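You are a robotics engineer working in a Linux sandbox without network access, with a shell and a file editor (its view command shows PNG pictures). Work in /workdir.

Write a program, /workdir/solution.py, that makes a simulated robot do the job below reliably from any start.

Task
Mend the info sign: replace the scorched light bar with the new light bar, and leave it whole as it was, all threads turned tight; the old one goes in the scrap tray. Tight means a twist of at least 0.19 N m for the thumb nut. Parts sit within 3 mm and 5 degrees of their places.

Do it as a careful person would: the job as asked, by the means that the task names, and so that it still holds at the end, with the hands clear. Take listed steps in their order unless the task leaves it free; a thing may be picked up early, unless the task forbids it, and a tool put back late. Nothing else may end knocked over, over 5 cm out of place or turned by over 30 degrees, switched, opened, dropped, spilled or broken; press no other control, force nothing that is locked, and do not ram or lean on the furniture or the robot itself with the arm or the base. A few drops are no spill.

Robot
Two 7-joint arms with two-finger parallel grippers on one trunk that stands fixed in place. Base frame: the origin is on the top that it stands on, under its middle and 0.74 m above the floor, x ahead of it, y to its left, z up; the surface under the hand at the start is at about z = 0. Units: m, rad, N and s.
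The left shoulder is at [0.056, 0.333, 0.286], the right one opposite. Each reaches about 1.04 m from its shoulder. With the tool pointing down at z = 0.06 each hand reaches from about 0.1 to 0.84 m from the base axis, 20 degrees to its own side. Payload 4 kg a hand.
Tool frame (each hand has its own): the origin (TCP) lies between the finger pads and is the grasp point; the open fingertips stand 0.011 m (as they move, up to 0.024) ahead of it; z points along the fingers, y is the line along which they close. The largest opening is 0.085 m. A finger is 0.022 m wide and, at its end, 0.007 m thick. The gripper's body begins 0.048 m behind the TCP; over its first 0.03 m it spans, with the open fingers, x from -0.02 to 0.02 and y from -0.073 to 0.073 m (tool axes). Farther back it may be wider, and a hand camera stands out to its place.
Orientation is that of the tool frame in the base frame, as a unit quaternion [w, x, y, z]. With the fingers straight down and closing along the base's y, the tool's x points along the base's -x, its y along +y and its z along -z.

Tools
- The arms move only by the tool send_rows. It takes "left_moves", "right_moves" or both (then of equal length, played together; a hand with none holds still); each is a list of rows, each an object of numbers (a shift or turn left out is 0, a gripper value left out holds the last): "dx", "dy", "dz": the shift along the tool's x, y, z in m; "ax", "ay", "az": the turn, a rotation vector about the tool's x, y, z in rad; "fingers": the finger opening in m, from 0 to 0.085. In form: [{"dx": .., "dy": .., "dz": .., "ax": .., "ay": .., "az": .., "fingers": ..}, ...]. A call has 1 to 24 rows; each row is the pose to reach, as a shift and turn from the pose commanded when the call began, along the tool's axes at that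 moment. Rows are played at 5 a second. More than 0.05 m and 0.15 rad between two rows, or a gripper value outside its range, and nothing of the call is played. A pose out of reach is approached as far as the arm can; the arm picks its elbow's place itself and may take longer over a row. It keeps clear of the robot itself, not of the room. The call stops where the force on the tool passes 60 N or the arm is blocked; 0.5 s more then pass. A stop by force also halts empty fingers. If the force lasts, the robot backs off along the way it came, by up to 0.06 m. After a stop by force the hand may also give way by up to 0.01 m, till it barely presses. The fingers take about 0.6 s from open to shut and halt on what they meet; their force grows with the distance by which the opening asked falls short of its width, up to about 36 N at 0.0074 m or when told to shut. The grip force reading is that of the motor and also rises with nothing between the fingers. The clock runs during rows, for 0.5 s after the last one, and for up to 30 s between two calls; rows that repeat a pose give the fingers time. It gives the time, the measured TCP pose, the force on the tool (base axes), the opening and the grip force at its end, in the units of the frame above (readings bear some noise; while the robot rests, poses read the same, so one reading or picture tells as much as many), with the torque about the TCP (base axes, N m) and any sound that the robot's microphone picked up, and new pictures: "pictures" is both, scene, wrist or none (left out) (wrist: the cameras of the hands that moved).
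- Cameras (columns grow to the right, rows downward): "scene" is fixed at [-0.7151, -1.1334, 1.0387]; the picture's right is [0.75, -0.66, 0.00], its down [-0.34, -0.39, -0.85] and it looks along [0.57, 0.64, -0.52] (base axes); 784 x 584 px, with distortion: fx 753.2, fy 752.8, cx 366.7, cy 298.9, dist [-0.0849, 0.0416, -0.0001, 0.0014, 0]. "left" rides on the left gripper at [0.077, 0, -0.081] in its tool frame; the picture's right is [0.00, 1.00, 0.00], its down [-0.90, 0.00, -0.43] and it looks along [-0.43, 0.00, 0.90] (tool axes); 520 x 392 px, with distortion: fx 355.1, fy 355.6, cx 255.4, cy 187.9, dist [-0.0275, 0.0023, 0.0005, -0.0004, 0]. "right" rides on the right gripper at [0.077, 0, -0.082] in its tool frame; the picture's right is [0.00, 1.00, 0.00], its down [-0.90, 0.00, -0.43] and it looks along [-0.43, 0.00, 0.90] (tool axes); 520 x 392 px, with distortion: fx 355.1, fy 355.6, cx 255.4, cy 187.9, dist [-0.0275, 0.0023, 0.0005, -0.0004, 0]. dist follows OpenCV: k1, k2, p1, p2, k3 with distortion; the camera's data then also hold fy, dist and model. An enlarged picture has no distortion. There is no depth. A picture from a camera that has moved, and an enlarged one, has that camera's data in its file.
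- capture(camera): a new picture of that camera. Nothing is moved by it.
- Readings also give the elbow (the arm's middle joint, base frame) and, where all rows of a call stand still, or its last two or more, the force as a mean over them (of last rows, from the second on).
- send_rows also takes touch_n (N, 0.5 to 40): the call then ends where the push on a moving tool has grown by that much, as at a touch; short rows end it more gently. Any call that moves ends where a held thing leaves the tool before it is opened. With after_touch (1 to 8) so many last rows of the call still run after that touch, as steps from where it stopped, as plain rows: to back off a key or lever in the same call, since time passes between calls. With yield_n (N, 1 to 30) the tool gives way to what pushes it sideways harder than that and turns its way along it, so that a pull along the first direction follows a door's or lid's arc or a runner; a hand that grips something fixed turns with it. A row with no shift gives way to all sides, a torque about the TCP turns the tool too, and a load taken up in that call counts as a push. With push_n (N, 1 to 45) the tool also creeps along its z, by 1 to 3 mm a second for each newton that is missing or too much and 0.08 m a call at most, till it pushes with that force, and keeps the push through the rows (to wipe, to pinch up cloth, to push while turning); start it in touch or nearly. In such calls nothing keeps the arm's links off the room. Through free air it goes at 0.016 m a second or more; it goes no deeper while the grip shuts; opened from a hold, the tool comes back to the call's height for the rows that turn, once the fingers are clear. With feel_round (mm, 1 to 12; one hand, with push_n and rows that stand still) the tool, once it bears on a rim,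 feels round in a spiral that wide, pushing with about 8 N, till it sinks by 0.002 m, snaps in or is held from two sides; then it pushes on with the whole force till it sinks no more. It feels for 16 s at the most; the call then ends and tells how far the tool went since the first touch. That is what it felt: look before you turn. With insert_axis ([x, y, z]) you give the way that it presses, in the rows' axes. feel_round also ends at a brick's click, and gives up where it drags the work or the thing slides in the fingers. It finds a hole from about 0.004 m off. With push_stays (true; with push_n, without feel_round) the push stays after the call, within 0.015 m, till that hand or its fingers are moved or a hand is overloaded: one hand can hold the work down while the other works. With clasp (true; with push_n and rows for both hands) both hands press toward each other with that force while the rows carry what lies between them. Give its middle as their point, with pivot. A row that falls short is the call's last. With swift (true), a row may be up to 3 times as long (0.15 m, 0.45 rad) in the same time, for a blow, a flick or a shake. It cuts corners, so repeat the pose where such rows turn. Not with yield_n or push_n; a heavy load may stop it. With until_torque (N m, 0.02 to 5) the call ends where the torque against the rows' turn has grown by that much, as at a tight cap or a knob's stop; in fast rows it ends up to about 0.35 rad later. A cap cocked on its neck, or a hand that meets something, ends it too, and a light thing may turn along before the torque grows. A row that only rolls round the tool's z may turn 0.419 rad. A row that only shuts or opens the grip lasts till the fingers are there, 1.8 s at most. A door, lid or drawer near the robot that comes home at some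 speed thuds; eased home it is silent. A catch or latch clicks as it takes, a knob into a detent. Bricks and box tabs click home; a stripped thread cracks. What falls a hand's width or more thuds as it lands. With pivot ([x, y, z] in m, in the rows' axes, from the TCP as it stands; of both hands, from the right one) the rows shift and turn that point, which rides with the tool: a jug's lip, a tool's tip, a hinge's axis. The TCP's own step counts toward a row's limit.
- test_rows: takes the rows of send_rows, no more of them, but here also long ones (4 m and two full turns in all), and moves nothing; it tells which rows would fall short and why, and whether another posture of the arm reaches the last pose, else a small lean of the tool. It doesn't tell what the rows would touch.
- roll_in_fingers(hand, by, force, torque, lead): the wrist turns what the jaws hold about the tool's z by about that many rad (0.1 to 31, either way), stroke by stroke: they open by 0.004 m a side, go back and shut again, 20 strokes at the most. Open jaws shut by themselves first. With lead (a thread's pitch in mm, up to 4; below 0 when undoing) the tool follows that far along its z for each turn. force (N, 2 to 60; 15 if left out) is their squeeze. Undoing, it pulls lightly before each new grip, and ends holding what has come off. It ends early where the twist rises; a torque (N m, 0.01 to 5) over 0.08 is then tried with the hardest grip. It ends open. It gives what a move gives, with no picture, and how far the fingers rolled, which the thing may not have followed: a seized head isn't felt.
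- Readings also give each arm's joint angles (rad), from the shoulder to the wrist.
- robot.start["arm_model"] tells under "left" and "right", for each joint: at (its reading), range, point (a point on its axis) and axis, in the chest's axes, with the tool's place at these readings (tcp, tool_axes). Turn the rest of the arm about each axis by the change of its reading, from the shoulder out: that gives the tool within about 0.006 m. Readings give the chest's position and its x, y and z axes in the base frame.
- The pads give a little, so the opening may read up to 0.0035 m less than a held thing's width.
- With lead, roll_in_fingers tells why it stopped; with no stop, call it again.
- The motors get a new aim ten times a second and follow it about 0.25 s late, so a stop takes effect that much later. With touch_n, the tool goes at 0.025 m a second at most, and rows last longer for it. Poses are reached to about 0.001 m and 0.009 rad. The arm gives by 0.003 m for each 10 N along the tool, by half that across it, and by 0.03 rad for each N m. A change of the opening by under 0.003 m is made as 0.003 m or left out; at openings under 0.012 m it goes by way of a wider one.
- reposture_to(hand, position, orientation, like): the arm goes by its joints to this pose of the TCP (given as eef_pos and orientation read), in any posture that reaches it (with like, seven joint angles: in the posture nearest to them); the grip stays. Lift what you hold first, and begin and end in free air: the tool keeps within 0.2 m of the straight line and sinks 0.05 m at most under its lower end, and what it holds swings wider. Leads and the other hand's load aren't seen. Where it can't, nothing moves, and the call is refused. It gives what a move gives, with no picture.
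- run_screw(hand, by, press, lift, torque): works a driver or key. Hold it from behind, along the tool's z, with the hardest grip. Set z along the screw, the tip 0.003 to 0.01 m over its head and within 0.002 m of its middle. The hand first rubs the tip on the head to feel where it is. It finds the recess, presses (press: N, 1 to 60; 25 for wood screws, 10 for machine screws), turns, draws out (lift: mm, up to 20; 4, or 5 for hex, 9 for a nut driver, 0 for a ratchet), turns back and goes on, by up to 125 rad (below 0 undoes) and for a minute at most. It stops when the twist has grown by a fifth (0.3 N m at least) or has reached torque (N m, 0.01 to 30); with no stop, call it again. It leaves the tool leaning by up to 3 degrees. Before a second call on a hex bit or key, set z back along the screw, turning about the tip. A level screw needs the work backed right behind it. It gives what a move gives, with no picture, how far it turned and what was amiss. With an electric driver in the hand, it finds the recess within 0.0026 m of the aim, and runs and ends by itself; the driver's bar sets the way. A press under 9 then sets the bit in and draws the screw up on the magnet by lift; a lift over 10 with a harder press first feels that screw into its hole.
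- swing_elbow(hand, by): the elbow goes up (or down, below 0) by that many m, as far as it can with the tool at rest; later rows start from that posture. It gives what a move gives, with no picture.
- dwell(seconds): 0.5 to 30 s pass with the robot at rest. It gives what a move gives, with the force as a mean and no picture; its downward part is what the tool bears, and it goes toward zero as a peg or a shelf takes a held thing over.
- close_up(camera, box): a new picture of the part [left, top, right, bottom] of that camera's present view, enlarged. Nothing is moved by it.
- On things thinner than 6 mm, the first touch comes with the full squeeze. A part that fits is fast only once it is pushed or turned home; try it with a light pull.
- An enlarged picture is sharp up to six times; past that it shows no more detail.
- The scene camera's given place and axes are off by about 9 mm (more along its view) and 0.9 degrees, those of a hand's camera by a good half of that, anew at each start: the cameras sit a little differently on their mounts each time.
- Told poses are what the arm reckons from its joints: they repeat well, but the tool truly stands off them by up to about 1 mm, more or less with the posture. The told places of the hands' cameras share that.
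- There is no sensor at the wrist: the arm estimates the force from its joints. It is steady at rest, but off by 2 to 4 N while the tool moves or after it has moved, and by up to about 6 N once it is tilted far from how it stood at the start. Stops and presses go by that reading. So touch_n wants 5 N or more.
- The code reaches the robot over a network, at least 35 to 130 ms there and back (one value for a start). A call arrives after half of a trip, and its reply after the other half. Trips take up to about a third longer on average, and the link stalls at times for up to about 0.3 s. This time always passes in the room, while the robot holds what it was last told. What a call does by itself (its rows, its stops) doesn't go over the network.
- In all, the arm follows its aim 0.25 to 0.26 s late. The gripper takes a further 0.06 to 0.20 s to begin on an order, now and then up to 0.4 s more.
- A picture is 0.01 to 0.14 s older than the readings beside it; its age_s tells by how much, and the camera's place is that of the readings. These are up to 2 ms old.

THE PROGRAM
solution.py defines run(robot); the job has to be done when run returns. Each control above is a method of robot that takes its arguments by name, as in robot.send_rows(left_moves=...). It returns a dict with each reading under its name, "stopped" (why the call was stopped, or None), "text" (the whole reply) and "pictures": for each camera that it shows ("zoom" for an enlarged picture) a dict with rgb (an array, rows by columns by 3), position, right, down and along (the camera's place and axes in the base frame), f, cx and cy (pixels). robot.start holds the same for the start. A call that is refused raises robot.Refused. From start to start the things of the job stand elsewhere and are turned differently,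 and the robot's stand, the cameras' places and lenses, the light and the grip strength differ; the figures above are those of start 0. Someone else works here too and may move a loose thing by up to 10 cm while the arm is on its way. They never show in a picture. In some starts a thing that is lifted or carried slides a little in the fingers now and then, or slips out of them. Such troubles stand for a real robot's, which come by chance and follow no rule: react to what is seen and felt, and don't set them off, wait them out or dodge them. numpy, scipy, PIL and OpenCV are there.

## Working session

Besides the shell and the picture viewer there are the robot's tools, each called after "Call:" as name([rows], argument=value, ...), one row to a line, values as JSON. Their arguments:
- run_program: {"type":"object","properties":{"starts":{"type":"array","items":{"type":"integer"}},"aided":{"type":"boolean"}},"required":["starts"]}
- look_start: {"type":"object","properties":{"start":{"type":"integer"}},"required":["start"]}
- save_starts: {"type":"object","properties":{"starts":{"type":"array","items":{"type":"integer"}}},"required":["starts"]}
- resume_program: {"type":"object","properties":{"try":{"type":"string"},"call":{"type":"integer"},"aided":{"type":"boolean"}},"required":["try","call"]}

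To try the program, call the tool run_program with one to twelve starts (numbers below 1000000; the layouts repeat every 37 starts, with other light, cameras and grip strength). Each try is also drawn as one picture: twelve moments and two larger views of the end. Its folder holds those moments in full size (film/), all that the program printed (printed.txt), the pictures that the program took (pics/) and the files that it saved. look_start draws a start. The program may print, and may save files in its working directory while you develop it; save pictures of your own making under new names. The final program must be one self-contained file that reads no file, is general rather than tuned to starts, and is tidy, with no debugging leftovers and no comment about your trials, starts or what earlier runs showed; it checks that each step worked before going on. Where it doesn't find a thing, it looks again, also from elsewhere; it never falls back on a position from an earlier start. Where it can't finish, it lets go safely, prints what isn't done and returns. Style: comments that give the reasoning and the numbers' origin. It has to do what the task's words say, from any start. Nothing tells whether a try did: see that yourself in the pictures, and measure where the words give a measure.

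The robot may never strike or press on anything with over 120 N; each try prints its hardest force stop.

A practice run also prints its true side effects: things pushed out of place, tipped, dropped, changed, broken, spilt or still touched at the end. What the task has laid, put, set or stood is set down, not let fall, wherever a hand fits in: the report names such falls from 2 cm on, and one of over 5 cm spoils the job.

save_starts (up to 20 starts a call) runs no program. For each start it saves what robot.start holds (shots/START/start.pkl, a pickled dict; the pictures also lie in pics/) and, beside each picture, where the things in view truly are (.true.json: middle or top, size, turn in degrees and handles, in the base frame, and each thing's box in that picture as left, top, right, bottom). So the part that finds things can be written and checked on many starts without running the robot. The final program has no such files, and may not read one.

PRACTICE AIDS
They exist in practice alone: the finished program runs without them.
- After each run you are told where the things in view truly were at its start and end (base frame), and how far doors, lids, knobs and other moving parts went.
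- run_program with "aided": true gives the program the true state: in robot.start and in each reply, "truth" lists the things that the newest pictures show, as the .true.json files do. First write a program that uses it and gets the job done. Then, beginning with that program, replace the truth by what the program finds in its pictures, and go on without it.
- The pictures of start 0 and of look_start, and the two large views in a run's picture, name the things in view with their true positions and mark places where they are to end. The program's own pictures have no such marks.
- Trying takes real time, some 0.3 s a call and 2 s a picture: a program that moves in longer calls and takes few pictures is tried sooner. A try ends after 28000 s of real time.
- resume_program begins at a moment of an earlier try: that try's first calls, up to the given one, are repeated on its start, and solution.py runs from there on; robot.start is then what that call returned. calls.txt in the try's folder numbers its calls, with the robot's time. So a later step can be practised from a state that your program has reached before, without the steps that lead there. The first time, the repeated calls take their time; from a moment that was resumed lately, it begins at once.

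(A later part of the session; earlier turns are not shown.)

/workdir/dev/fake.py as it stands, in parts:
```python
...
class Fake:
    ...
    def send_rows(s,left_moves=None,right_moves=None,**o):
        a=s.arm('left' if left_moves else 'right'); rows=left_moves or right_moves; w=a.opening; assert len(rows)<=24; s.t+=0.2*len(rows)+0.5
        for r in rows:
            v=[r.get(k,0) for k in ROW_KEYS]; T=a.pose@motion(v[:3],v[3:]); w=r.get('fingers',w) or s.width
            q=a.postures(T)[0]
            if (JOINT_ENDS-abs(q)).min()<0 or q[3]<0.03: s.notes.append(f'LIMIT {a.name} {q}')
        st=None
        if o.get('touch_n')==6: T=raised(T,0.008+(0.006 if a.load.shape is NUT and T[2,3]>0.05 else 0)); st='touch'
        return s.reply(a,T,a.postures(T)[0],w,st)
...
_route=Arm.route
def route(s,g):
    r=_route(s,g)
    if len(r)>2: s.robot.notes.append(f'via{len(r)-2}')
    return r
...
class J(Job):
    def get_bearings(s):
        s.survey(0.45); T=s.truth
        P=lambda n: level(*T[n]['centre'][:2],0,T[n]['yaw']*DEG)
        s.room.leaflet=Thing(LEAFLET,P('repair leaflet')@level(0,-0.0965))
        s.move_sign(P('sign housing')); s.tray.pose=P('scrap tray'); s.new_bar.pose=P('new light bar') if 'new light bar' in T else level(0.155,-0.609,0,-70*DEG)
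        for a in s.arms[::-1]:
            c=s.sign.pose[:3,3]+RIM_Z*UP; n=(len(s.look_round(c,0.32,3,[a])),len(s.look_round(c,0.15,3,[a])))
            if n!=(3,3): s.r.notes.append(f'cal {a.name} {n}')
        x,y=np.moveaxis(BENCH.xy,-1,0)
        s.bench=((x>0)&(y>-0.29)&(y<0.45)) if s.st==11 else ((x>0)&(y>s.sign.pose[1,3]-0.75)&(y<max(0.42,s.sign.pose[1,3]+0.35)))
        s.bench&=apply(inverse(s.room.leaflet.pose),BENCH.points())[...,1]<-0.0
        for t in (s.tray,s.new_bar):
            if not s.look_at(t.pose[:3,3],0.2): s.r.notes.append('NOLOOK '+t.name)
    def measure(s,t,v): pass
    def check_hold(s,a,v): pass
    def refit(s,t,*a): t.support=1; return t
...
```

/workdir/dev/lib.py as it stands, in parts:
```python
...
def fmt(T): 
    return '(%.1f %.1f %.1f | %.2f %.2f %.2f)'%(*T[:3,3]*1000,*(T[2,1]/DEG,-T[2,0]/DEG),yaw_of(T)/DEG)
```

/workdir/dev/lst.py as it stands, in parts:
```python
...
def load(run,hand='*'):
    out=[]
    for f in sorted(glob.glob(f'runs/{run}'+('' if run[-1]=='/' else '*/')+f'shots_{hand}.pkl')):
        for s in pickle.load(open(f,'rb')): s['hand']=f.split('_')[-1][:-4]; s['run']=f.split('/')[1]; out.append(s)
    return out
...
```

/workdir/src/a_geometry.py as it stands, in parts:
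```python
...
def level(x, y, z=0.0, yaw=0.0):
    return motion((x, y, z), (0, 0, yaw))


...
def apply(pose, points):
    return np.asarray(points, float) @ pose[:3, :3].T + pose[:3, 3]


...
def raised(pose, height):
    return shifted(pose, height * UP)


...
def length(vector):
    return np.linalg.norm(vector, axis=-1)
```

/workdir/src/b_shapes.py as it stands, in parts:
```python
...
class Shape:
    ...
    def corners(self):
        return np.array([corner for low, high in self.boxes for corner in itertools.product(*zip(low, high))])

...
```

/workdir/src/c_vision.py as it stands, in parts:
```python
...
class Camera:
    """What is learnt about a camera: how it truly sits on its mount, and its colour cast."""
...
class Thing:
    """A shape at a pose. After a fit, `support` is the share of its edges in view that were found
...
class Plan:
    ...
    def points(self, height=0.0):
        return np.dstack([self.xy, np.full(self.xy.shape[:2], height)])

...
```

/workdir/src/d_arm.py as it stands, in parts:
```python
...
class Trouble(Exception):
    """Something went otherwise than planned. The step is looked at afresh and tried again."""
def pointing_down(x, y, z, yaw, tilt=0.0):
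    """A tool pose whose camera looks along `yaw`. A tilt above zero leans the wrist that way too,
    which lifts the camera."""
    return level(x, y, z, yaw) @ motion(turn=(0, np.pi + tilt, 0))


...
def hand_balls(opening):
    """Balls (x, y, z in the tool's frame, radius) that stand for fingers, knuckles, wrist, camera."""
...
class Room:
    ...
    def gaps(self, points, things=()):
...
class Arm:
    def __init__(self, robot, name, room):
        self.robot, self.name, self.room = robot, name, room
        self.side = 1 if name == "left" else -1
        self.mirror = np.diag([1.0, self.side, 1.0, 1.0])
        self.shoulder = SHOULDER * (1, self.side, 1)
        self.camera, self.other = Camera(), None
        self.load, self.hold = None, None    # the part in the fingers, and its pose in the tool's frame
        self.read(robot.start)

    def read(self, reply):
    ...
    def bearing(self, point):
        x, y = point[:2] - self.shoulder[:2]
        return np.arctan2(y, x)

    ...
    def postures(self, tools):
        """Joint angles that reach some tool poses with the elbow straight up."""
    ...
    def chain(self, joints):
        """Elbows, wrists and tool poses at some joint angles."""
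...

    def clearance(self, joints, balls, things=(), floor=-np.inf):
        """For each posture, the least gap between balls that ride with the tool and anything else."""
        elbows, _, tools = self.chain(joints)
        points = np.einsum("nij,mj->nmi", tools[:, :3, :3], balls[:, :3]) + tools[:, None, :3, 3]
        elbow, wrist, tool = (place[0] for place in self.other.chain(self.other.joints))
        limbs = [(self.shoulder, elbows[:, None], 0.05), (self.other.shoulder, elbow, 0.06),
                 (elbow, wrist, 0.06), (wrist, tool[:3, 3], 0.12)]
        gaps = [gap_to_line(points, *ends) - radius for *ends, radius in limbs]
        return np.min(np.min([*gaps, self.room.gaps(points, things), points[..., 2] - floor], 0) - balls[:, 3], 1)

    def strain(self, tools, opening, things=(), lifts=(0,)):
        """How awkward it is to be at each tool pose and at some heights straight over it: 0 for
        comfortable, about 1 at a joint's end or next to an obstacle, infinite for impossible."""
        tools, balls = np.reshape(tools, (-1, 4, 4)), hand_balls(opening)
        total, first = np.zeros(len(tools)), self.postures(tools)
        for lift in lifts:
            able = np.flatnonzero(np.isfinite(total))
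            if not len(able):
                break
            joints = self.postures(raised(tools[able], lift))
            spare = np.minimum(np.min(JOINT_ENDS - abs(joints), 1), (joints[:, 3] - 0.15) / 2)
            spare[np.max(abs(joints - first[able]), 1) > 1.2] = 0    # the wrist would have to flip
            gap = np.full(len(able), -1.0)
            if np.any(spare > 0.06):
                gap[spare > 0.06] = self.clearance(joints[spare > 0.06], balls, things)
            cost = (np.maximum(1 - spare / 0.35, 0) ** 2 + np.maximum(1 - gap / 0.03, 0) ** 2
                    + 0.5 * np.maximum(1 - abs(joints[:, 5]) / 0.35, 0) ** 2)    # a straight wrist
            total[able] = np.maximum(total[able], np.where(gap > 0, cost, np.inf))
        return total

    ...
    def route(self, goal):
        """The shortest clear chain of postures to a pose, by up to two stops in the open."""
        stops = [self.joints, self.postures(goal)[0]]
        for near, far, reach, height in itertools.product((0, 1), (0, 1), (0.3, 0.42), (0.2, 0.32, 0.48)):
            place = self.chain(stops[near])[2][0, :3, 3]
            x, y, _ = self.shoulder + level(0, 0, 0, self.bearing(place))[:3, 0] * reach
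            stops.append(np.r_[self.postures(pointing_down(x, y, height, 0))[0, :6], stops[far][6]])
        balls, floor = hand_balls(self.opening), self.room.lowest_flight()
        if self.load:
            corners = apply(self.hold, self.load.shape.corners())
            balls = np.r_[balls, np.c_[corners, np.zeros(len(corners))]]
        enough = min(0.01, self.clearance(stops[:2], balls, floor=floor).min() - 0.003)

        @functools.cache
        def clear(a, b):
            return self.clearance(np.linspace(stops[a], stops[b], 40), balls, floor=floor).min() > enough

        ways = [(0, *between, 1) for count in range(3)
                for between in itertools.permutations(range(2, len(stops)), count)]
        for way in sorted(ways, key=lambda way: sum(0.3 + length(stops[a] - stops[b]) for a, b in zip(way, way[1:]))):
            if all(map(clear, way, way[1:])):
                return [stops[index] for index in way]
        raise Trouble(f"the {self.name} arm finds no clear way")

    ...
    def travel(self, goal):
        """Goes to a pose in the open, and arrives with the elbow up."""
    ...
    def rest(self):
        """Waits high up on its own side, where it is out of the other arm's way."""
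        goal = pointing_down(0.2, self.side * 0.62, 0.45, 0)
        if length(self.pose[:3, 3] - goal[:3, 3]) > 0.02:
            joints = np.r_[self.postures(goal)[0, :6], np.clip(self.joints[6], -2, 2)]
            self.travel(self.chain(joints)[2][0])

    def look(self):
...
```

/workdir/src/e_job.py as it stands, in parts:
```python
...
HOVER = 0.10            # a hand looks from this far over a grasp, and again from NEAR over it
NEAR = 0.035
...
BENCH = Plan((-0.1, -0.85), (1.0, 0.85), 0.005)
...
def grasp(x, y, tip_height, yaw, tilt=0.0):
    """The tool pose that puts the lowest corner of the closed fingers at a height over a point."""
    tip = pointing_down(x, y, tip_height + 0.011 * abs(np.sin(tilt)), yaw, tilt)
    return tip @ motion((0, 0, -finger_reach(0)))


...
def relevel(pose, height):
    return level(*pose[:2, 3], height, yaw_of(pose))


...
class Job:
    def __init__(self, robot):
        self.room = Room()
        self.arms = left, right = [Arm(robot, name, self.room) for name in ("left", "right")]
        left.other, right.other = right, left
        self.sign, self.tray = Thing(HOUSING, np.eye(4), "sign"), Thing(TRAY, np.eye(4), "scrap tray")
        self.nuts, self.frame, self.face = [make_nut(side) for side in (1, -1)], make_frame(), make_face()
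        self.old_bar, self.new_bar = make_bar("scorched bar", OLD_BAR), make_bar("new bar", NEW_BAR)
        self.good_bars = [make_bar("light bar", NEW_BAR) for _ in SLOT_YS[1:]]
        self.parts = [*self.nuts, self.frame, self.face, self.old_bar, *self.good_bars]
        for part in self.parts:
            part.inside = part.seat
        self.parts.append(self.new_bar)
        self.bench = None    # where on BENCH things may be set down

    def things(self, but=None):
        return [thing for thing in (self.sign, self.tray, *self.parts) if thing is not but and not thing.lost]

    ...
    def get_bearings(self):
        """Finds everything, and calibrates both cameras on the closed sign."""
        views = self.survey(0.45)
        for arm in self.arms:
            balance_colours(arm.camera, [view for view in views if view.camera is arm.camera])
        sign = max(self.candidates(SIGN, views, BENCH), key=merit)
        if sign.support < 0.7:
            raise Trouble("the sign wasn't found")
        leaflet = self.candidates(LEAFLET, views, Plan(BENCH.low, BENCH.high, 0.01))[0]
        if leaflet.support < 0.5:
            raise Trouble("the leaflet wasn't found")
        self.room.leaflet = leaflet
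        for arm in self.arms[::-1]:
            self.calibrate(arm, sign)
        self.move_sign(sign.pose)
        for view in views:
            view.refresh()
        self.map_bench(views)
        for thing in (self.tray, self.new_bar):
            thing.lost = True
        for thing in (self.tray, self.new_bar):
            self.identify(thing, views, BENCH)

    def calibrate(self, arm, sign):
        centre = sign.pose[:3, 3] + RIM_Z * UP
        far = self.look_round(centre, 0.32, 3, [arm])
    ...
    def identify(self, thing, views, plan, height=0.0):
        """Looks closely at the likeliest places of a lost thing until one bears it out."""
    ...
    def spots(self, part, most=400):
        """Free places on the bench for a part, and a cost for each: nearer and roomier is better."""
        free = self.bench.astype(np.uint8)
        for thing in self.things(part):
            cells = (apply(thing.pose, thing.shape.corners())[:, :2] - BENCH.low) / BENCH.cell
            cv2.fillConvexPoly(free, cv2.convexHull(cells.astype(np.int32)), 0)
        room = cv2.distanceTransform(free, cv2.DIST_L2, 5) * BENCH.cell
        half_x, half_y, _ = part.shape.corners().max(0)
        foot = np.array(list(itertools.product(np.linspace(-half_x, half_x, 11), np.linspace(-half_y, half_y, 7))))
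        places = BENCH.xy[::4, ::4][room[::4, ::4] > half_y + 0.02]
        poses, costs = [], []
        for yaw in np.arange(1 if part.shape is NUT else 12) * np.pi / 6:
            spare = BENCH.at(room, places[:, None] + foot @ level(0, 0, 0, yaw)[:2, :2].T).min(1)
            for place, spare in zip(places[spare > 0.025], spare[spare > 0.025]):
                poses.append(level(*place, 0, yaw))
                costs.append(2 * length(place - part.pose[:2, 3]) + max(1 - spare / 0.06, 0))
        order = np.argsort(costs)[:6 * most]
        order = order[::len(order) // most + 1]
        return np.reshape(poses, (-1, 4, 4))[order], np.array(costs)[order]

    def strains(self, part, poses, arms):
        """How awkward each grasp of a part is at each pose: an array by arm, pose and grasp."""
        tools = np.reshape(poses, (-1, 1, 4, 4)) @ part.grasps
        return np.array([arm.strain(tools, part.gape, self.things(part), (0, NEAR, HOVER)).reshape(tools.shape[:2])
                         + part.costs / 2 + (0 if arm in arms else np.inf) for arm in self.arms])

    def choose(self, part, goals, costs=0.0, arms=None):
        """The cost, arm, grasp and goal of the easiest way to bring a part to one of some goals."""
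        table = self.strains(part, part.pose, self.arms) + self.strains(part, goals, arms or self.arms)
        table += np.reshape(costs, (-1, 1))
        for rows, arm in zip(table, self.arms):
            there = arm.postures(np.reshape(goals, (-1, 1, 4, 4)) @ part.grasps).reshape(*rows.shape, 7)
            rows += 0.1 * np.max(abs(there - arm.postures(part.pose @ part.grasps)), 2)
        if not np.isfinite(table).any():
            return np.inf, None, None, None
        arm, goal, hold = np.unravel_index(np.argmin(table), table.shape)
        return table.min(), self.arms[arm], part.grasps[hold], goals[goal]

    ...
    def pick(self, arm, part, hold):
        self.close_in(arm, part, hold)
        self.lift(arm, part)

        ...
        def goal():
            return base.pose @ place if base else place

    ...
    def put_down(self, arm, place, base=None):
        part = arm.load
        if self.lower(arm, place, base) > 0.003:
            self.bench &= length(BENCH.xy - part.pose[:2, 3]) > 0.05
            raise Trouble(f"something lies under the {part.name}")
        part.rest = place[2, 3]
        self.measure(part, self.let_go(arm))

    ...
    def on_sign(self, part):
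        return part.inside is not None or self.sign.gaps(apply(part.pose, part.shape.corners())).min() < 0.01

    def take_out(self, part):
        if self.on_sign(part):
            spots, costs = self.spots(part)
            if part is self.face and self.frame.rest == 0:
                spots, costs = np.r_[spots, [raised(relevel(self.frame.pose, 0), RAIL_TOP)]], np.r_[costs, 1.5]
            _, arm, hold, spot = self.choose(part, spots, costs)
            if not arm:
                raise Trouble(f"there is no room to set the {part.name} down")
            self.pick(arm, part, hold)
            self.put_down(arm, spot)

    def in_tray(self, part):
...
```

```bash
cd /workdir; python - <<'E'
s=open('src/d_arm.py').read()
s=s.replace('''    def clearance(self, joints, balls, things=(), floor=-np.inf):
        """For each posture, the least gap between balls that ride with the tool and anything else."""''','''    def clearance(self, joints, balls, other_joints, things=(), floor=-np.inf):
        """For each posture, the least gap between balls that ride with the tool and anything else."""''')
s=s.replace("self.other.chain(self.other.joints))","self.other.chain(other_joints))")
s=s.replace("self.clearance(joints[spare > 0.06], balls, things)","self.clearance(joints[spare > 0.06], balls, self.other.resting, things)")
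s=s.replace('''        enough = min(0.01, self.clearance(stops[:2], balls, floor=floor).min() - 0.003)

        @functools.cache
        def clear(a, b):
            return self.clearance(np.linspace(stops[a], stops[b], 40), balls, floor=floor).min() > enough
''','''
        def least_gap(joints):
            return self.clearance(joints, balls, self.other.joints, floor=floor).min()

        enough = min(0.01, least_gap(stops[:2]) - 0.003)
        clear = functools.cache(lambda a, b: least_gap(np.linspace(stops[a], stops[b], 40)) > enough)
''')
s=s.replace('''        self.camera, self.other = Camera(), None
''','''        self.camera, self.other = Camera(), None
        self.resting = self.postures(pointing_down(0.2, self.side * 0.62, 0.45, -self.side * np.pi / 2))[0]
''')
s=s.replace('''        goal = pointing_down(0.2, self.side * 0.62, 0.45, 0)
        if length(self.pose[:3, 3] - goal[:3, 3]) > 0.02:
            joints = np.r_[self.postures(goal)[0, :6], np.clip(self.joints[6], -2, 2)]
            self.travel(self.chain(joints)[2][0])
''','''        goal = self.chain(np.r_[self.resting[:6], np.clip(self.joints[6], -2, 2)])[2][0]
        if length(self.pose[:3, 3] - goal[:3, 3]) > 0.02:
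            self.travel(goal)
''')
open('src/d_arm.py','w').write(s)
E
time python dev/fake.py | sed 's/LIMIT [a-z]* \[[^]]*3\.1[0-9]*\]//'
```

```text
0 sim 729 cpu 2  cal right (2, 3) thumb:L sweep3.2 thumb:R via1 c1.7 frame:L c1.2 face:L c1.3 scorc:R(t0) c1.0 new:R(t0) c0.2 face:L c0.9 frame:L c0.4 thumb:L sweep3.2 c0.5 thumb:R
1 sim 744 cpu 2 thumb:L via1 thumb:R c1.6 frame:L c1.5 face:R via1 c1.1 scorc:R(t0) c1.0 new:L(t0) c0.2 face:R via1 c0.9 frame:L c0.5 thumb:L c0.4 thumb:R
2 sim 744 cpu 2 thumb:L via1 thumb:R c1.7 frame:L c2.4 face:R c0.9 scorc:R(t12) c0.5 new:L(t0) c0.9 face:R c0.9 frame:L c0.4 thumb:L c0.4 thumb:R
3 sim 711 cpu 2 thumb:L thumb:R c1.8 frame:R c1.6 face:R c1.1 scorc:R(t0) c1.2 new:L(t0) c0.1 face:R c0.9 frame:R c0.4 thumb:L c0.4 thumb:R
4 sim 700 cpu 2 thumb:L thumb:L c2.0 frame:R c1.6 face:R c1.1 scorc:R(t0) c1.7 c2.5 new:L(t12) c0.1 face:R c0.9 frame:R c0.5 thumb:L c0.4 thumb:L
5 sim 316 cpu 1 cal right (2, 3) thumb:L sweep3.2 thumb:R FAIL take off a thumb nut: the right arm finds no clear way
6 sim 727 cpu 2 thumb:L sweep2.4 via1 thumb:R c1.7 frame:R c1.6 face:R c1.5 scorc:R(t12) via1 c1.4 new:R(t12) c0.1 face:R c0.9 frame:R c0.5 via1 thumb:L sweep2.4 c0.5 thumb:R
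7 sim 737 cpu 2 thumb:L thumb:R c2.2 frame:R via1 c2.0 face:R via1 c1.1 scorc:R(t0) c1.0 new:L(t0) c0.5 face:R via1 c1.0 frame:R via1 c0.4 thumb:L c0.5 via1 thumb:R
8 sim 708 cpu 1 via1 thumb:L thumb:L c2.0 frame:R via1 c2.3 face:R via1 via1 c0.8 scorc:R(t12) c0.7 new:R(t12) c0.8 face:R via1 c0.9 frame:R via1 c0.5 thumb:L c0.5 thumb:L
9 sim 750 cpu 2 LIMIT left [0.06 0.19 0.   1.56 0.   1.39 3.08] cal right (2, 3) thumb:L sweep3.2 thumb:R via1 c2.5 via1 frame:R c0.9 face:L c1.1 scorc:R(t0) c1.0 new:L(t0) c0.1 face:L c1.0 frame:R c0.5 thumb:L sweep3.2 c0.5 thumb:R
10 sim 725 cpu 2 thumb:L thumb:L c1.7 frame:L c1.5 face:L via1 c1.1 scorc:R(t0) c1.2 new:R(t0) c0.5 face:L via1 c0.9 frame:L c0.4 thumb:L c0.5 thumb:L
11 sim 784 cpu 2 cal left (2, 3) via1 via1 thumb:L via1 thumb:R c1.4 frame:R c1.6 face:R via1 c0.7 scorc:L(t12) via1 c1.6 c1.8 new:L(t24) c0.1 via1 face:R c0.9 frame:R c0.4 via1 thumb:L c0.5 thumb:R
12 sim 713 cpu 3 thumb:R thumb:L c1.5 frame:R c1.0 face:L c1.3 scorc:R(t0) c1.7 c1.8 new:R(t12) c0.1 face:L c0.9 frame:R c0.4 thumb:R c0.5 thumb:L
13 sim 334 cpu 1  thumb:R thumb:L cinf FAIL take off the frame: there is no room to set the frame down
14 sim 698 cpu 2 thumb:R thumb:L c1.6 frame:R c1.0 face:L c0.8 scorc:R(t12) c0.4 new:L(t0) c0.1 face:L c0.9 frame:R c0.4 thumb:R c0.4 thumb:L
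15 sim 737 cpu 3 thumb:L thumb:L c2.5 frame:R via1 c1.1 face:R c1.5 c1.6 scorc:L(t10) c1.2 via1 new:R(t0) c0.1 face:R c1.0 via1 frame:R via1 c0.4 thumb:L c0.6 thumb:L
16 sim 346 cpu 2 cal right (2, 3) thumb:L thumb:L c1.7 frame:R FAIL take off the frame: the right arm finds no clear way
17 sim 747 cpu 2 thumb:L thumb:R c1.6 frame:L c1.3 face:R via1 c0.5 scorc:R(t0) c0.7 new:L(t10) c0.2 face:R via1 c0.9 frame:L c0.4 thumb:L c0.4 thumb:R
18 sim 703 cpu 1 sweep3.2 thumb:L thumb:L c1.8 frame:R via1 c1.6 face:R via1 c1.4 scorc:R(t12) c1.3 new:R(t12) c0.4 face:R via1 c1.0 frame:R via1 sweep3.2 c0.4 via1 thumb:L c0.4 thumb:L
19 sim 729 cpu 2 thumb:L thumb:L c1.8 frame:R c1.4 face:R via1 c1.1 scorc:R(t0) c1.0 new:L(t0) c0.2 face:R via1 c0.9 frame:R c0.4 thumb:L c0.4 thumb:L
20 sim 751 cpu 1 cal right (2, 3) thumb:R thumb:L c1.8 frame:R c2.8 face:L c0.5 scorc:L(t0) c0.4 new:L(t0) c1.3 face:L c1.0 frame:R c0.4 thumb:R c0.4 thumb:L
21 sim 710 cpu 4 cal left (2, 3) thumb:R thumb:L c1.6 frame:R c1.6 face:L c1.8 c1.4 scorc:R(t12) c1.9 c2.0 new:R(t12) via1 c0.1 face:L c0.9 frame:R c0.5 thumb:R c0.4 thumb:L
22 sim 741 cpu 2 thumb:L thumb:L c1.6 frame:R c1.3 face:L via1 c1.1 scorc:R(t0) via1 c1.4 new:R(t12) c0.4 face:L via1 c1.0 frame:R c0.4 thumb:L c0.4 thumb:L
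23 sim 722 cpu 2 LIMIT right [-0.05  0.12  0.    1.65 -0.    1.37 -3.1 ] thumb:L thumb:L c1.8 frame:L via1 c0.8 face:R c0.5 scorc:R(t0) c0.9 new:R(t12) c0.1 face:R c0.9 frame:L via1 c0.4 thumb:L c0.4 thumb:L
24 sim 707 cpu 2 cal right (2, 3) thumb:L thumb:L c1.5 frame:R c1.4 face:L c1.1 scorc:R(t0) c1.1 new:L(t0) c0.2 face:L c0.9 frame:R c0.5 thumb:L c0.4 thumb:L
25 sim 736 cpu 3 thumb:R thumb:L c2.0 frame:R c1.3 face:R c1.1 scorc:R(t0) c2.1 c2.1 new:L(t12) c1.3 new:L(t0) c0.2 face:R c0.9 frame:R c0.4 thumb:R c0.5 thumb:L
26 sim 730 cpu 2 thumb:L thumb:L c1.4 frame:R c1.5 face:R c0.5 scorc:R(t0) c0.8 new:L(t12) via1 c0.2 face:R c0.9 frame:R c0.4 thumb:L c0.4 thumb:L
27 sim 353 cpu 1 thumb:L thumb:L c2.7 frame:L cinf FAIL take out the face: there is no room to set the face down
28 sim 736 cpu 1 thumb:L thumb:R c2.2 frame:R via1 c0.7 face:R c1.2 scorc:R(t0) c1.0 new:L(t0) c0.1 face:R c1.0 via1 frame:R via1 c0.5 thumb:L c0.4 thumb:R
29 sim 686 cpu 1 thumb:L thumb:L c1.6 frame:R c1.6 face:R c0.5 scorc:R(t0) c1.3 new:R(t12) c0.3 face:R c0.9 frame:R c0.5 thumb:L c0.4 thumb:L
30 sim 728 cpu 1 thumb:L via1 thumb:R c1.8 frame:R c1.5 face:R via1 c1.2 scorc:R(t0) c1.0 new:L(t0) c0.2 face:R via1 c0.9 frame:R c0.5 via1 thumb:L c0.4 thumb:R
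31 sim 741 cpu 1 LIMIT left [0.08 0.22 0.   1.6  0.   1.32 3.06] LIMIT left [0.08 0.21 0.   1.54 0.   1.39 3.06] cal right (2, 3) thumb:L thumb:L c1.5 frame:R c1.2 face:L c1.1 scorc:R(t0) c1.0 new:L(t0) c0.1 face:L c0.9 frame:R c0.4 via1 thumb:L c0.4 thumb:L
32 sim 705 cpu 1 thumb:L thumb:L c1.5 frame:R c1.2 face:R via1 c0.4 scorc:R(t0) c0.4 new:L(t0) c0.2 face:R via1 c0.9 frame:R c0.4 thumb:L c0.4 thumb:L
33 sim 747 cpu 1 cal right (2, 3) thumb:L thumb:R c1.5 frame:L c1.6 face:R c1.1 scorc:R(t0) c1.2 new:L(t0) c0.1 face:R c0.9 frame:L c0.5 thumb:L c0.6 thumb:R
34 sim 748 cpu 1 LIMIT left [0.07 0.23 0.   1.7  0.   1.21 3.08] LIMIT left [0.07 0.21 0.   1.63 0.   1.3  3.08] LIMIT left [0.07 0.19 0.   1.56 0.   1.39 3.08] thumb:R thumb:L c2.8 frame:R via1 c1.0 face:R c1.1 scorc:R(t0) c1.5 new:L(t12) via1 c0.2 face:R c1.0 frame:R via1 c0.4 thumb:R c0.4 thumb:L
35 sim 334 cpu 1 thumb:L thumb:R cinf FAIL take off the frame: there is no room to set the frame down
36 sim 743 cpu 3 cal right (2, 3) thumb:R thumb:L c2.8 frame:R via1 c1.2 face:R c1.1 scorc:R(t0) c1.9 c1.3 new:L(t0) c1.1 new:R(t0) c0.1 face:R c1.0 frame:R via1 c0.4 thumb:R c0.4 thumb:L
real	1m3.818s
user	1m3.374s
sys	0m0.562s
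```

```bash
cd /workdir; python - <<'E'
s=open('dev/fake.py').read()
s=s.replace('''    r=_route(s,g)
''','''    try: r=_route(s,g)
    except Trouble:
        print('route',s.name,fmt(s.pose),fmt(g),s.joints,s.postures(g),'load',s.load and fmt(s.load.pose),'leaf',fmt(s.room.leaflet.pose))
        balls=hand_balls(s.opening)
        if s.load: c=apply(s.hold,s.load.shape.corners()); balls=np.r_[balls,np.c_[c,np.zeros(len(c))]]
        print(1000*s.clearance(np.linspace(s.joints,s.postures(g)[0],20),balls,s.other.joints,floor=0.068)); raise
''')
open('dev/fake.py','w').write(s)
E
python dev/fake.py 5 16
```

```text
route right (184.8 302.1 118.5 | 0.00 -0.00 180.00) (80.0 170.0 118.5 | -0.00 0.00 26.57) [ 1.38  0.96  0.    0.92 -0.    1.25  0.64] [[1.53 0.65 0.   1.59 0.   0.91 1.02]] load (184.8 302.1 85.0 | -0.00 -0.00 149.35) leaf (589.3 46.4 0.0 | 0.00 -0.00 -101.00)
[ 10.49   0.51  -9.48 -19.44 -29.27 -38.81 -47.79 -55.62 -61.2  -62.95 -60.04 -53.47 -44.72 -34.74 -24.04 -12.86  -1.34  10.43  17.28  17.  ]
5 sim 316 cpu 1 cal right (2, 3) thumb:L sweep3.2 thumb:R FAIL take off a thumb nut: the right arm finds no clear way
route right (438.1 179.7 111.5 | -0.00 -0.00 0.00) (198.5 295.0 111.5 | -0.00 -0.00 0.00) [ 0.93  0.94  0.    0.99 -0.    1.21  0.43] [[ 1.35  0.96  0.    0.96 -0.    1.22  0.22]] load (352.0 152.0 85.0 | -0.00 -0.00 -102.00) leaf (581.5 11.7 0.0 | 0.00 -0.00 -91.00)
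[ 17.    17.    17.    17.    17.    17.    17.    17.    17.    17.    17.    17.    17.     8.07  -4.11 -15.02 -23.28 -26.44 -22.92 -14.39]
16 sim 346 cpu 2 cal right (2, 3) thumb:L thumb:L c1.7 frame:R FAIL take off the frame: the right arm finds no clear way
```

```bash
cd /workdir; python - <<'E'
s=open('src/d_arm.py').read()
s=s.replace('''        for near, far, reach, height in itertools.product((0, 1), (0, 1), (0.3, 0.42), (0.2, 0.32, 0.48)):
            place = self.chain(stops[near])[2][0, :3, 3]
            x, y, _ = self.shoulder + level(0, 0, 0, self.bearing(place))[:3, 0] * reach
            stops.append(np.r_[self.postures(pointing_down(x, y, height, 0))[0, :6], stops[far][6]])
''','''        for near, far, swing, reach, height in itertools.product(
                stops[:2], stops[:2], (0, -0.35, 0.35), (0.32, 0.5), (0.2, 0.33, 0.48)):
            ahead = self.postures(pointing_down(*self.shoulder[:2] + (reach, 0), height, 0))[0]
            stops.append(np.r_[near[0] + swing, ahead[1:6], far[6]])
''')
open('src/d_arm.py','w').write(s)
s=open('src/e_job.py').read()
s=s.replace('''        self.bench = None    # where on BENCH things may be set down
''','''        self.bench = None    # where on BENCH things may be set down
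        self.lay_by = None   # the place that is kept free for the frame, with the face on it
''')
s=s.replace('''        for thing in self.things(part):
            cells =''','''        kept = [self.lay_by] if part in self.nuts and self.frame.inside is not None else []
        for thing in self.things(part) + kept:
            cells =''')
s=s.replace('''        room = cv2.distanceTransform(free, cv2.DIST_L2, 5) * BENCH.cell
''','''        room = cv2.distanceTransform(free, cv2.DIST_L2, 5) * BENCH.cell
        headroom = self.room.gaps(BENCH.points(0.1))
''')
s=s.replace('''            spare = BENCH.at(room, places[:, None] + foot @ level(0, 0, 0, yaw)[:2, :2].T).min(1)
            for place, spare in zip(places[spare > 0.025], spare[spare > 0.025]):
                poses.append(level(*place, 0, yaw))
                costs.append(2 * length(place - part.pose[:2, 3]) + max(1 - spare / 0.06, 0))
        order = np.argsort(costs)[:6 * most]
        order = order[::len(order) // most + 1]
        return np.reshape(poses, (-1, 4, 4))[order], np.array(costs)[order]
''','''            covered = places[:, None] + foot @ level(0, 0, 0, yaw)[:2, :2].T
            for place, spare, above in zip(places, BENCH.at(room, covered).min(1), BENCH.at(headroom, covered).min(1)):
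                if spare > 0.015 and above > 0.03:
                    poses.append(level(*place, 0, yaw))
                    costs.append(2 * length(place - part.pose[:2, 3]) + max(1 - spare / 0.06, 0)
                                 + max(1 - above / 0.15, 0))
        # Many of the best, and a few of all the others, in case that no hand gets at the best.
        order = np.argsort(costs)[np.unique((np.linspace(0, 1, most) ** 3 * len(costs)).astype(int))[:-1]]
        return np.reshape(poses, (-1, 4, 4))[order], np.array(costs)[order]
''')
s=s.replace('''    def take_out(self, part):
        if self.on_sign(part):
            spots, costs = self.spots(part)
            if part is self.face and self.frame.rest == 0:
                spots, costs = np.r_[spots, [raised(relevel(self.frame.pose, 0), RAIL_TOP)]], np.r_[costs, 1.5]
            _, arm, hold, spot = self.choose(part, spots, costs)
            if not arm:
                raise Trouble(f"there is no room to set the {part.name} down")
            self.pick(arm, part, hold)
            self.put_down(arm, spot)
''','''    def choose_spot(self, part):
        """The arm, grasp and place with which to lay a part aside. The face goes on the frame."""
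        spots, costs = self.spots(part)
        stacked = np.array([level(0, 0, RAIL_TOP, yaw) for yaw in (0, np.pi)])
        if part is self.frame and len(spots):
            strains = self.strains(self.face, spots[:, None] @ stacked, self.arms, ())
            strains += self.strains(self.face, self.face.pose, self.arms, ())
            costs += np.minimum(strains.min((0, 2)).reshape(-1, 2).min(1), 3)
        elif part is self.face:
            spots, costs = np.r_[spots, relevel(self.frame.pose, 0) @ stacked], np.r_[costs, 0, 0]
        cost, *choice = self.choose(part, spots, costs)
        if not np.isfinite(cost):
            raise Trouble(f"there is no room to lay the {part.name} aside")
        return choice

    def take_out(self, part):
        if self.on_sign(part):
            arm, hold, spot = self.choose_spot(part)
            self.pick(arm, part, hold)
            self.put_down(arm, spot)
''')
s=s.replace('''    def strains(self, part, poses, arms):
        """How awkward each grasp of a part is at each pose: an array by arm, pose and grasp."""
        tools = np.reshape(poses, (-1, 1, 4, 4)) @ part.grasps
        return np.array([arm.strain(tools, part.gape, self.things(part), (0, NEAR, HOVER)).reshape(tools.shape[:2])
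''','''    def strains(self, part, poses, arms):
        """How awkward each grasp of a part is at each pose: an array by arm, pose and grasp."""
        tools = np.reshape(poses, (-1, 1, 4, 4)) @ part.grasps
        return np.array([arm.strain(tools, part.gape, self.things(part), (0, NEAR, HOVER)).reshape(tools.shape[:2])
''')
s=s.replace("self.arms, ())","self.arms)")
s=s.replace('''            self.identify(thing, views, BENCH)

''','''            self.identify(thing, views, BENCH)
        self.lay_by = Thing(FRAME, self.choose_spot(self.frame)[2])

''')
open('src/e_job.py','w').write(s)
s=open('src/d_arm.py').read()
s=s.replace('''            cost = (np.maximum(1 - spare / 0.35, 0) ** 2 + np.maximum(1 - gap / 0.03, 0) ** 2
''','''            cost = (np.maximum(1 - spare / 0.35, 0) ** 2 + np.maximum(1 - gap / 0.02, 0) ** 2
''')
open('src/d_arm.py','w').write(s)
s=open('dev/fake.py').read()
s=s.replace('''s.r.notes.append('NOLOOK '+t.name)
''','''s.r.notes.append('NOLOOK '+t.name)
        s.lay_by=Thing(FRAME,s.choose_spot(s.frame)[2])
''')
s=s.replace("s.notes.append(f'LIMIT {a.name} {q}')","s.t>6 and s.notes.append(f'LIMIT {a.name} {q}')")
open('dev/fake.py','w').write(s)
E
time python dev/fake.py
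```

```text
0 sim 715 cpu 5 LIMIT left [ 0.    0.15  0.    1.61 -0.    1.38  3.14] cal right (2, 3) c1.8 thumb:L sweep3.2 thumb:R c1.8 frame:L c0.2 face:L c1.1 scorc:R(t0) c1.0 new:R(t0) c0.2 face:L c0.8 frame:L c0.2 thumb:L sweep3.2 c0.3 thumb:R
1 sim 730 cpu 5 c2.3 thumb:L thumb:R c2.3 frame:R via1 c0.1 face:R via1 c1.0 scorc:R(t0) c1.0 new:L(t0) c0.1 face:R via1 c0.9 frame:R via1 c0.2 thumb:L c0.3 thumb:R
2 sim 167 cpu 2 cinf FAIL find the things: there is no room to lay the frame aside
3 sim 745 cpu 5 c4.3 thumb:L thumb:R c4.3 frame:R c1.1 face:R c1.0 scorc:R(t0) c1.2 new:L(t10) c1.1 face:R c1.0 frame:R c0.2 thumb:L c0.5 thumb:R
4 sim 715 cpu 5 c2.6 thumb:L thumb:L c2.6 frame:R via1 c0.2 face:R c1.0 scorc:R(t0) c1.5 new:L(t12) c0.2 face:R c0.9 frame:R via1 c0.3 thumb:L c0.2 thumb:L
5 sim 708 cpu 5 cal right (2, 3) c2.6 thumb:L sweep3.2 thumb:R c2.6 frame:L c0.5 face:L c0.2 scorc:R(t0) c0.4 new:L(t12) c0.5 face:L c0.8 frame:L c0.2 thumb:L sweep3.2 c0.3 thumb:R
6 sim 744 cpu 5 c2.4 thumb:L sweep2.4 via1 thumb:R c2.4 frame:L c0.1 face:R via1 c1.4 scorc:R(t12) via1 c1.3 new:R(t12) c0.1 face:R c0.9 frame:L c0.3 thumb:L sweep2.4 c0.3 thumb:R
7 sim 733 cpu 5 c2.7 thumb:L thumb:R c2.7 frame:R via1 c0.2 face:R via1 c1.0 scorc:R(t0) c1.0 new:L(t0) c0.2 face:R via1 c0.9 via1 frame:R via1 c0.3 thumb:L c0.3 thumb:R
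8 sim 155 cpu 2 cinf FAIL find the things: there is no room to lay the frame aside
9 sim 722 cpu 5 LIMIT left [0.06 0.19 0.   1.56 0.   1.39 3.08] cal right (2, 3) c2.3 thumb:L sweep3.2 thumb:R c2.3 frame:L c0.1 face:L c1.0 scorc:R(t0) c1.0 new:L(t0) c0.1 face:L c0.8 frame:L c0.2 thumb:L sweep3.2 c0.3 thumb:R
10 sim 683 cpu 6 c1.8 thumb:L thumb:L c1.9 frame:L c0.2 face:L c1.0 scorc:R(t0) c1.2 new:R(t0) c0.2 face:L c0.8 frame:L c0.3 thumb:L c0.3 thumb:L
11 sim 782 cpu 6 cal left (2, 3) via1 c1.9 via1 thumb:L via1 thumb:R c1.9 frame:R c0.1 face:L c0.5 scorc:L(t12) via1 c1.4 new:L(t24) c0.1 face:L c0.8 frame:R c0.2 via1 thumb:L c0.3 thumb:R
12 sim 685 cpu 6 c1.8 thumb:R thumb:L c1.8 frame:L c0.1 face:R c1.2 scorc:R(t0) c1.7 c1.8 new:R(t12) c0.1 face:R c0.8 frame:L c0.2 thumb:R c0.3 thumb:L
13 sim 717 cpu 5 LIMIT left [0.03 0.17 0.   1.59 0.   1.38 3.11] c3.2 thumb:R thumb:L c3.2 frame:R via1 c0.1 face:R via1 c1.0 scorc:L(t0) c1.1 new:L(t0) c0.1 face:R via1 c0.9 frame:R via1 c0.3 thumb:R c0.3 thumb:L
14 sim 723 cpu 6 c1.8 thumb:R thumb:L c1.8 frame:L c0.1 face:R c0.6 scorc:R(t12) c0.2 new:L(t0) c0.1 face:R c0.9 frame:L c0.2 thumb:R c0.3 thumb:L
15 sim 758 cpu 6 c2.6 thumb:L thumb:L c2.6 frame:R via1 c0.2 face:R via1 c1.4 scorc:L(t0) c1.2 via1 new:R(t0) c0.2 face:R via1 c0.9 frame:R via1 c0.3 via1 thumb:L c0.4 thumb:L
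16 sim 167 cpu 2 cal right (2, 3) cinf FAIL find the things: there is no room to lay the frame aside
17 sim 731 cpu 6 c2.0 thumb:L thumb:R c2.0 frame:L c0.1 face:R c0.2 scorc:R(t0) c0.5 new:L(t10) c0.1 face:R c0.8 frame:L c0.2 thumb:L c0.2 thumb:R
18 sim 705 cpu 6 c2.4 sweep3.2 thumb:L thumb:L c2.4 frame:R via1 c0.4 face:R via1 c1.3 scorc:R(t12) c1.3 new:R(t12) c0.4 face:R via1 c1.0 frame:R via1 sweep3.2 c0.2 via1 thumb:L c0.2 thumb:L
19 sim 742 cpu 6 c2.2 thumb:L thumb:L c2.2 frame:R via2 c0.2 face:R via1 c1.0 scorc:R(t0) c1.0 new:L(t0) c0.2 face:R via1 c0.9 via1 frame:R via2 c0.2 thumb:L c0.3 thumb:L
20 sim 748 cpu 6 cal right (2, 3) c2.6 thumb:R thumb:L c2.6 frame:L c0.2 face:L c0.2 scorc:L(t0) c0.2 new:L(t0) c0.2 face:L c0.9 frame:L c0.3 thumb:R c0.3 thumb:L
21 sim 727 cpu 10 cal left (2, 3) c1.6 thumb:R thumb:L c1.7 frame:R c0.2 face:L c1.7 c1.3 scorc:R(t12) c1.8 c1.8 new:R(t12) via1 c0.2 face:L c0.9 frame:R c0.3 thumb:R c0.3 thumb:L
22 sim 713 cpu 5 c2.0 thumb:L thumb:L c2.0 frame:R c0.2 face:R via1 c1.0 scorc:R(t0) via1 c1.3 new:R(t12) c0.2 face:R c0.9 frame:R c0.3 thumb:L c0.2 thumb:L
23 sim 729 cpu 6 c2.1 thumb:L thumb:L c2.1 frame:R via1 c0.2 face:R via1 c0.2 scorc:R(t0) c0.7 new:R(t12) c0.2 face:R via1 c0.9 frame:R via1 c0.2 thumb:L c0.3 thumb:L
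24 sim 728 cpu 6 cal right (2, 3) c3.5 thumb:L thumb:L c3.5 frame:L via1 c0.5 face:R via1 c1.0 scorc:R(t0) c1.1 new:L(t0) c0.5 face:R via1 c0.9 frame:L via1 c0.3 thumb:L c0.2 thumb:L
25 sim 712 cpu 8 c2.1 thumb:R thumb:L c2.1 frame:R c0.1 face:R via1 c1.0 scorc:R(t0) c1.9 c2.1 new:L(t10) c0.1 face:R c0.9 frame:R c0.2 thumb:R c0.3 thumb:L
26 sim 724 cpu 6 c1.7 thumb:L thumb:L c1.7 frame:L c0.1 face:L c0.2 scorc:R(t0) c0.5 new:L(t12) via1 c0.1 face:L c0.9 frame:L c0.2 thumb:L c0.3 thumb:L
27 sim 364 cpu 3 c6.3 thumb:L thumb:L c6.3 frame:R via1 cinf FAIL take out the face: there is no room to lay the face aside
28 sim 738 cpu 6 c2.5 thumb:L thumb:R c2.5 frame:R via1 c0.1 face:R via1 c1.0 scorc:R(t0) c1.0 new:L(t0) c0.1 face:R via1 c0.9 frame:R via1 c0.2 thumb:L c0.3 thumb:R
29 sim 696 cpu 6 c1.9 thumb:L thumb:L c1.9 frame:R c0.1 face:R c0.2 scorc:R(t0) c1.1 new:R(t12) c0.1 face:R c0.9 frame:R c0.3 thumb:L c0.2 thumb:L
30 sim 728 cpu 6 c2.6 thumb:L thumb:R c2.6 frame:R via1 c0.2 face:R via1 c1.1 scorc:R(t0) c1.0 new:L(t0) c0.2 face:R via1 c0.9 frame:R via1 c0.2 thumb:L c0.2 thumb:R
31 sim 719 cpu 6 LIMIT left [0.08 0.22 0.   1.6  0.   1.32 3.06] LIMIT left [0.08 0.21 0.   1.54 0.   1.39 3.06] cal right (2, 3) c2.8 thumb:L thumb:L c2.8 frame:R c0.1 face:R c1.0 scorc:R(t0) c1.0 new:L(t0) c0.1 face:R c0.9 frame:R c0.2 via1 thumb:L c0.2 thumb:L
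32 sim 701 cpu 6 c2.3 thumb:L thumb:L c2.3 frame:R c0.1 face:R c0.2 scorc:R(t0) c0.2 new:L(t0) c0.1 face:R c0.8 frame:R c0.2 thumb:L c0.2 thumb:L
33 sim 731 cpu 6 cal right (2, 3) c2.1 thumb:L thumb:R c2.1 frame:L c0.1 face:R c1.0 scorc:R(t0) c1.1 new:L(t0) c0.1 face:R c0.8 frame:L c0.3 thumb:L c0.4 thumb:R
34 sim 755 cpu 6 LIMIT left [0.07 0.23 0.   1.7  0.   1.21 3.08] LIMIT left [0.07 0.21 0.   1.63 0.   1.3  3.08] LIMIT left [0.07 0.19 0.   1.56 0.   1.39 3.08] c2.4 thumb:R thumb:L c2.4 frame:L c0.2 face:L c1.0 scorc:R(t0) c1.5 new:L(t10) c0.2 face:L c0.9 frame:L c0.3 thumb:R c0.2 thumb:L
35 sim 736 cpu 6 c2.8 thumb:L thumb:R c2.8 frame:R via1 c0.2 face:R c0.2 scorc:R(t0) c0.2 new:L(t0) c0.2 face:R c0.9 frame:R via1 c0.2 thumb:L c0.3 thumb:R
36 sim 753 cpu 8 cal right (2, 3) c2.8 thumb:R thumb:L c2.8 frame:R via1 c0.1 face:R via1 c1.0 scorc:R(t0) c1.9 c1.3 new:L(t0) c1.0 new:R(t0) c0.1 face:R via1 c1.0 via1 frame:R via1 c0.2 thumb:R c0.2 thumb:L
real	3m23.275s
user	3m22.710s
sys	0m1.154s
```

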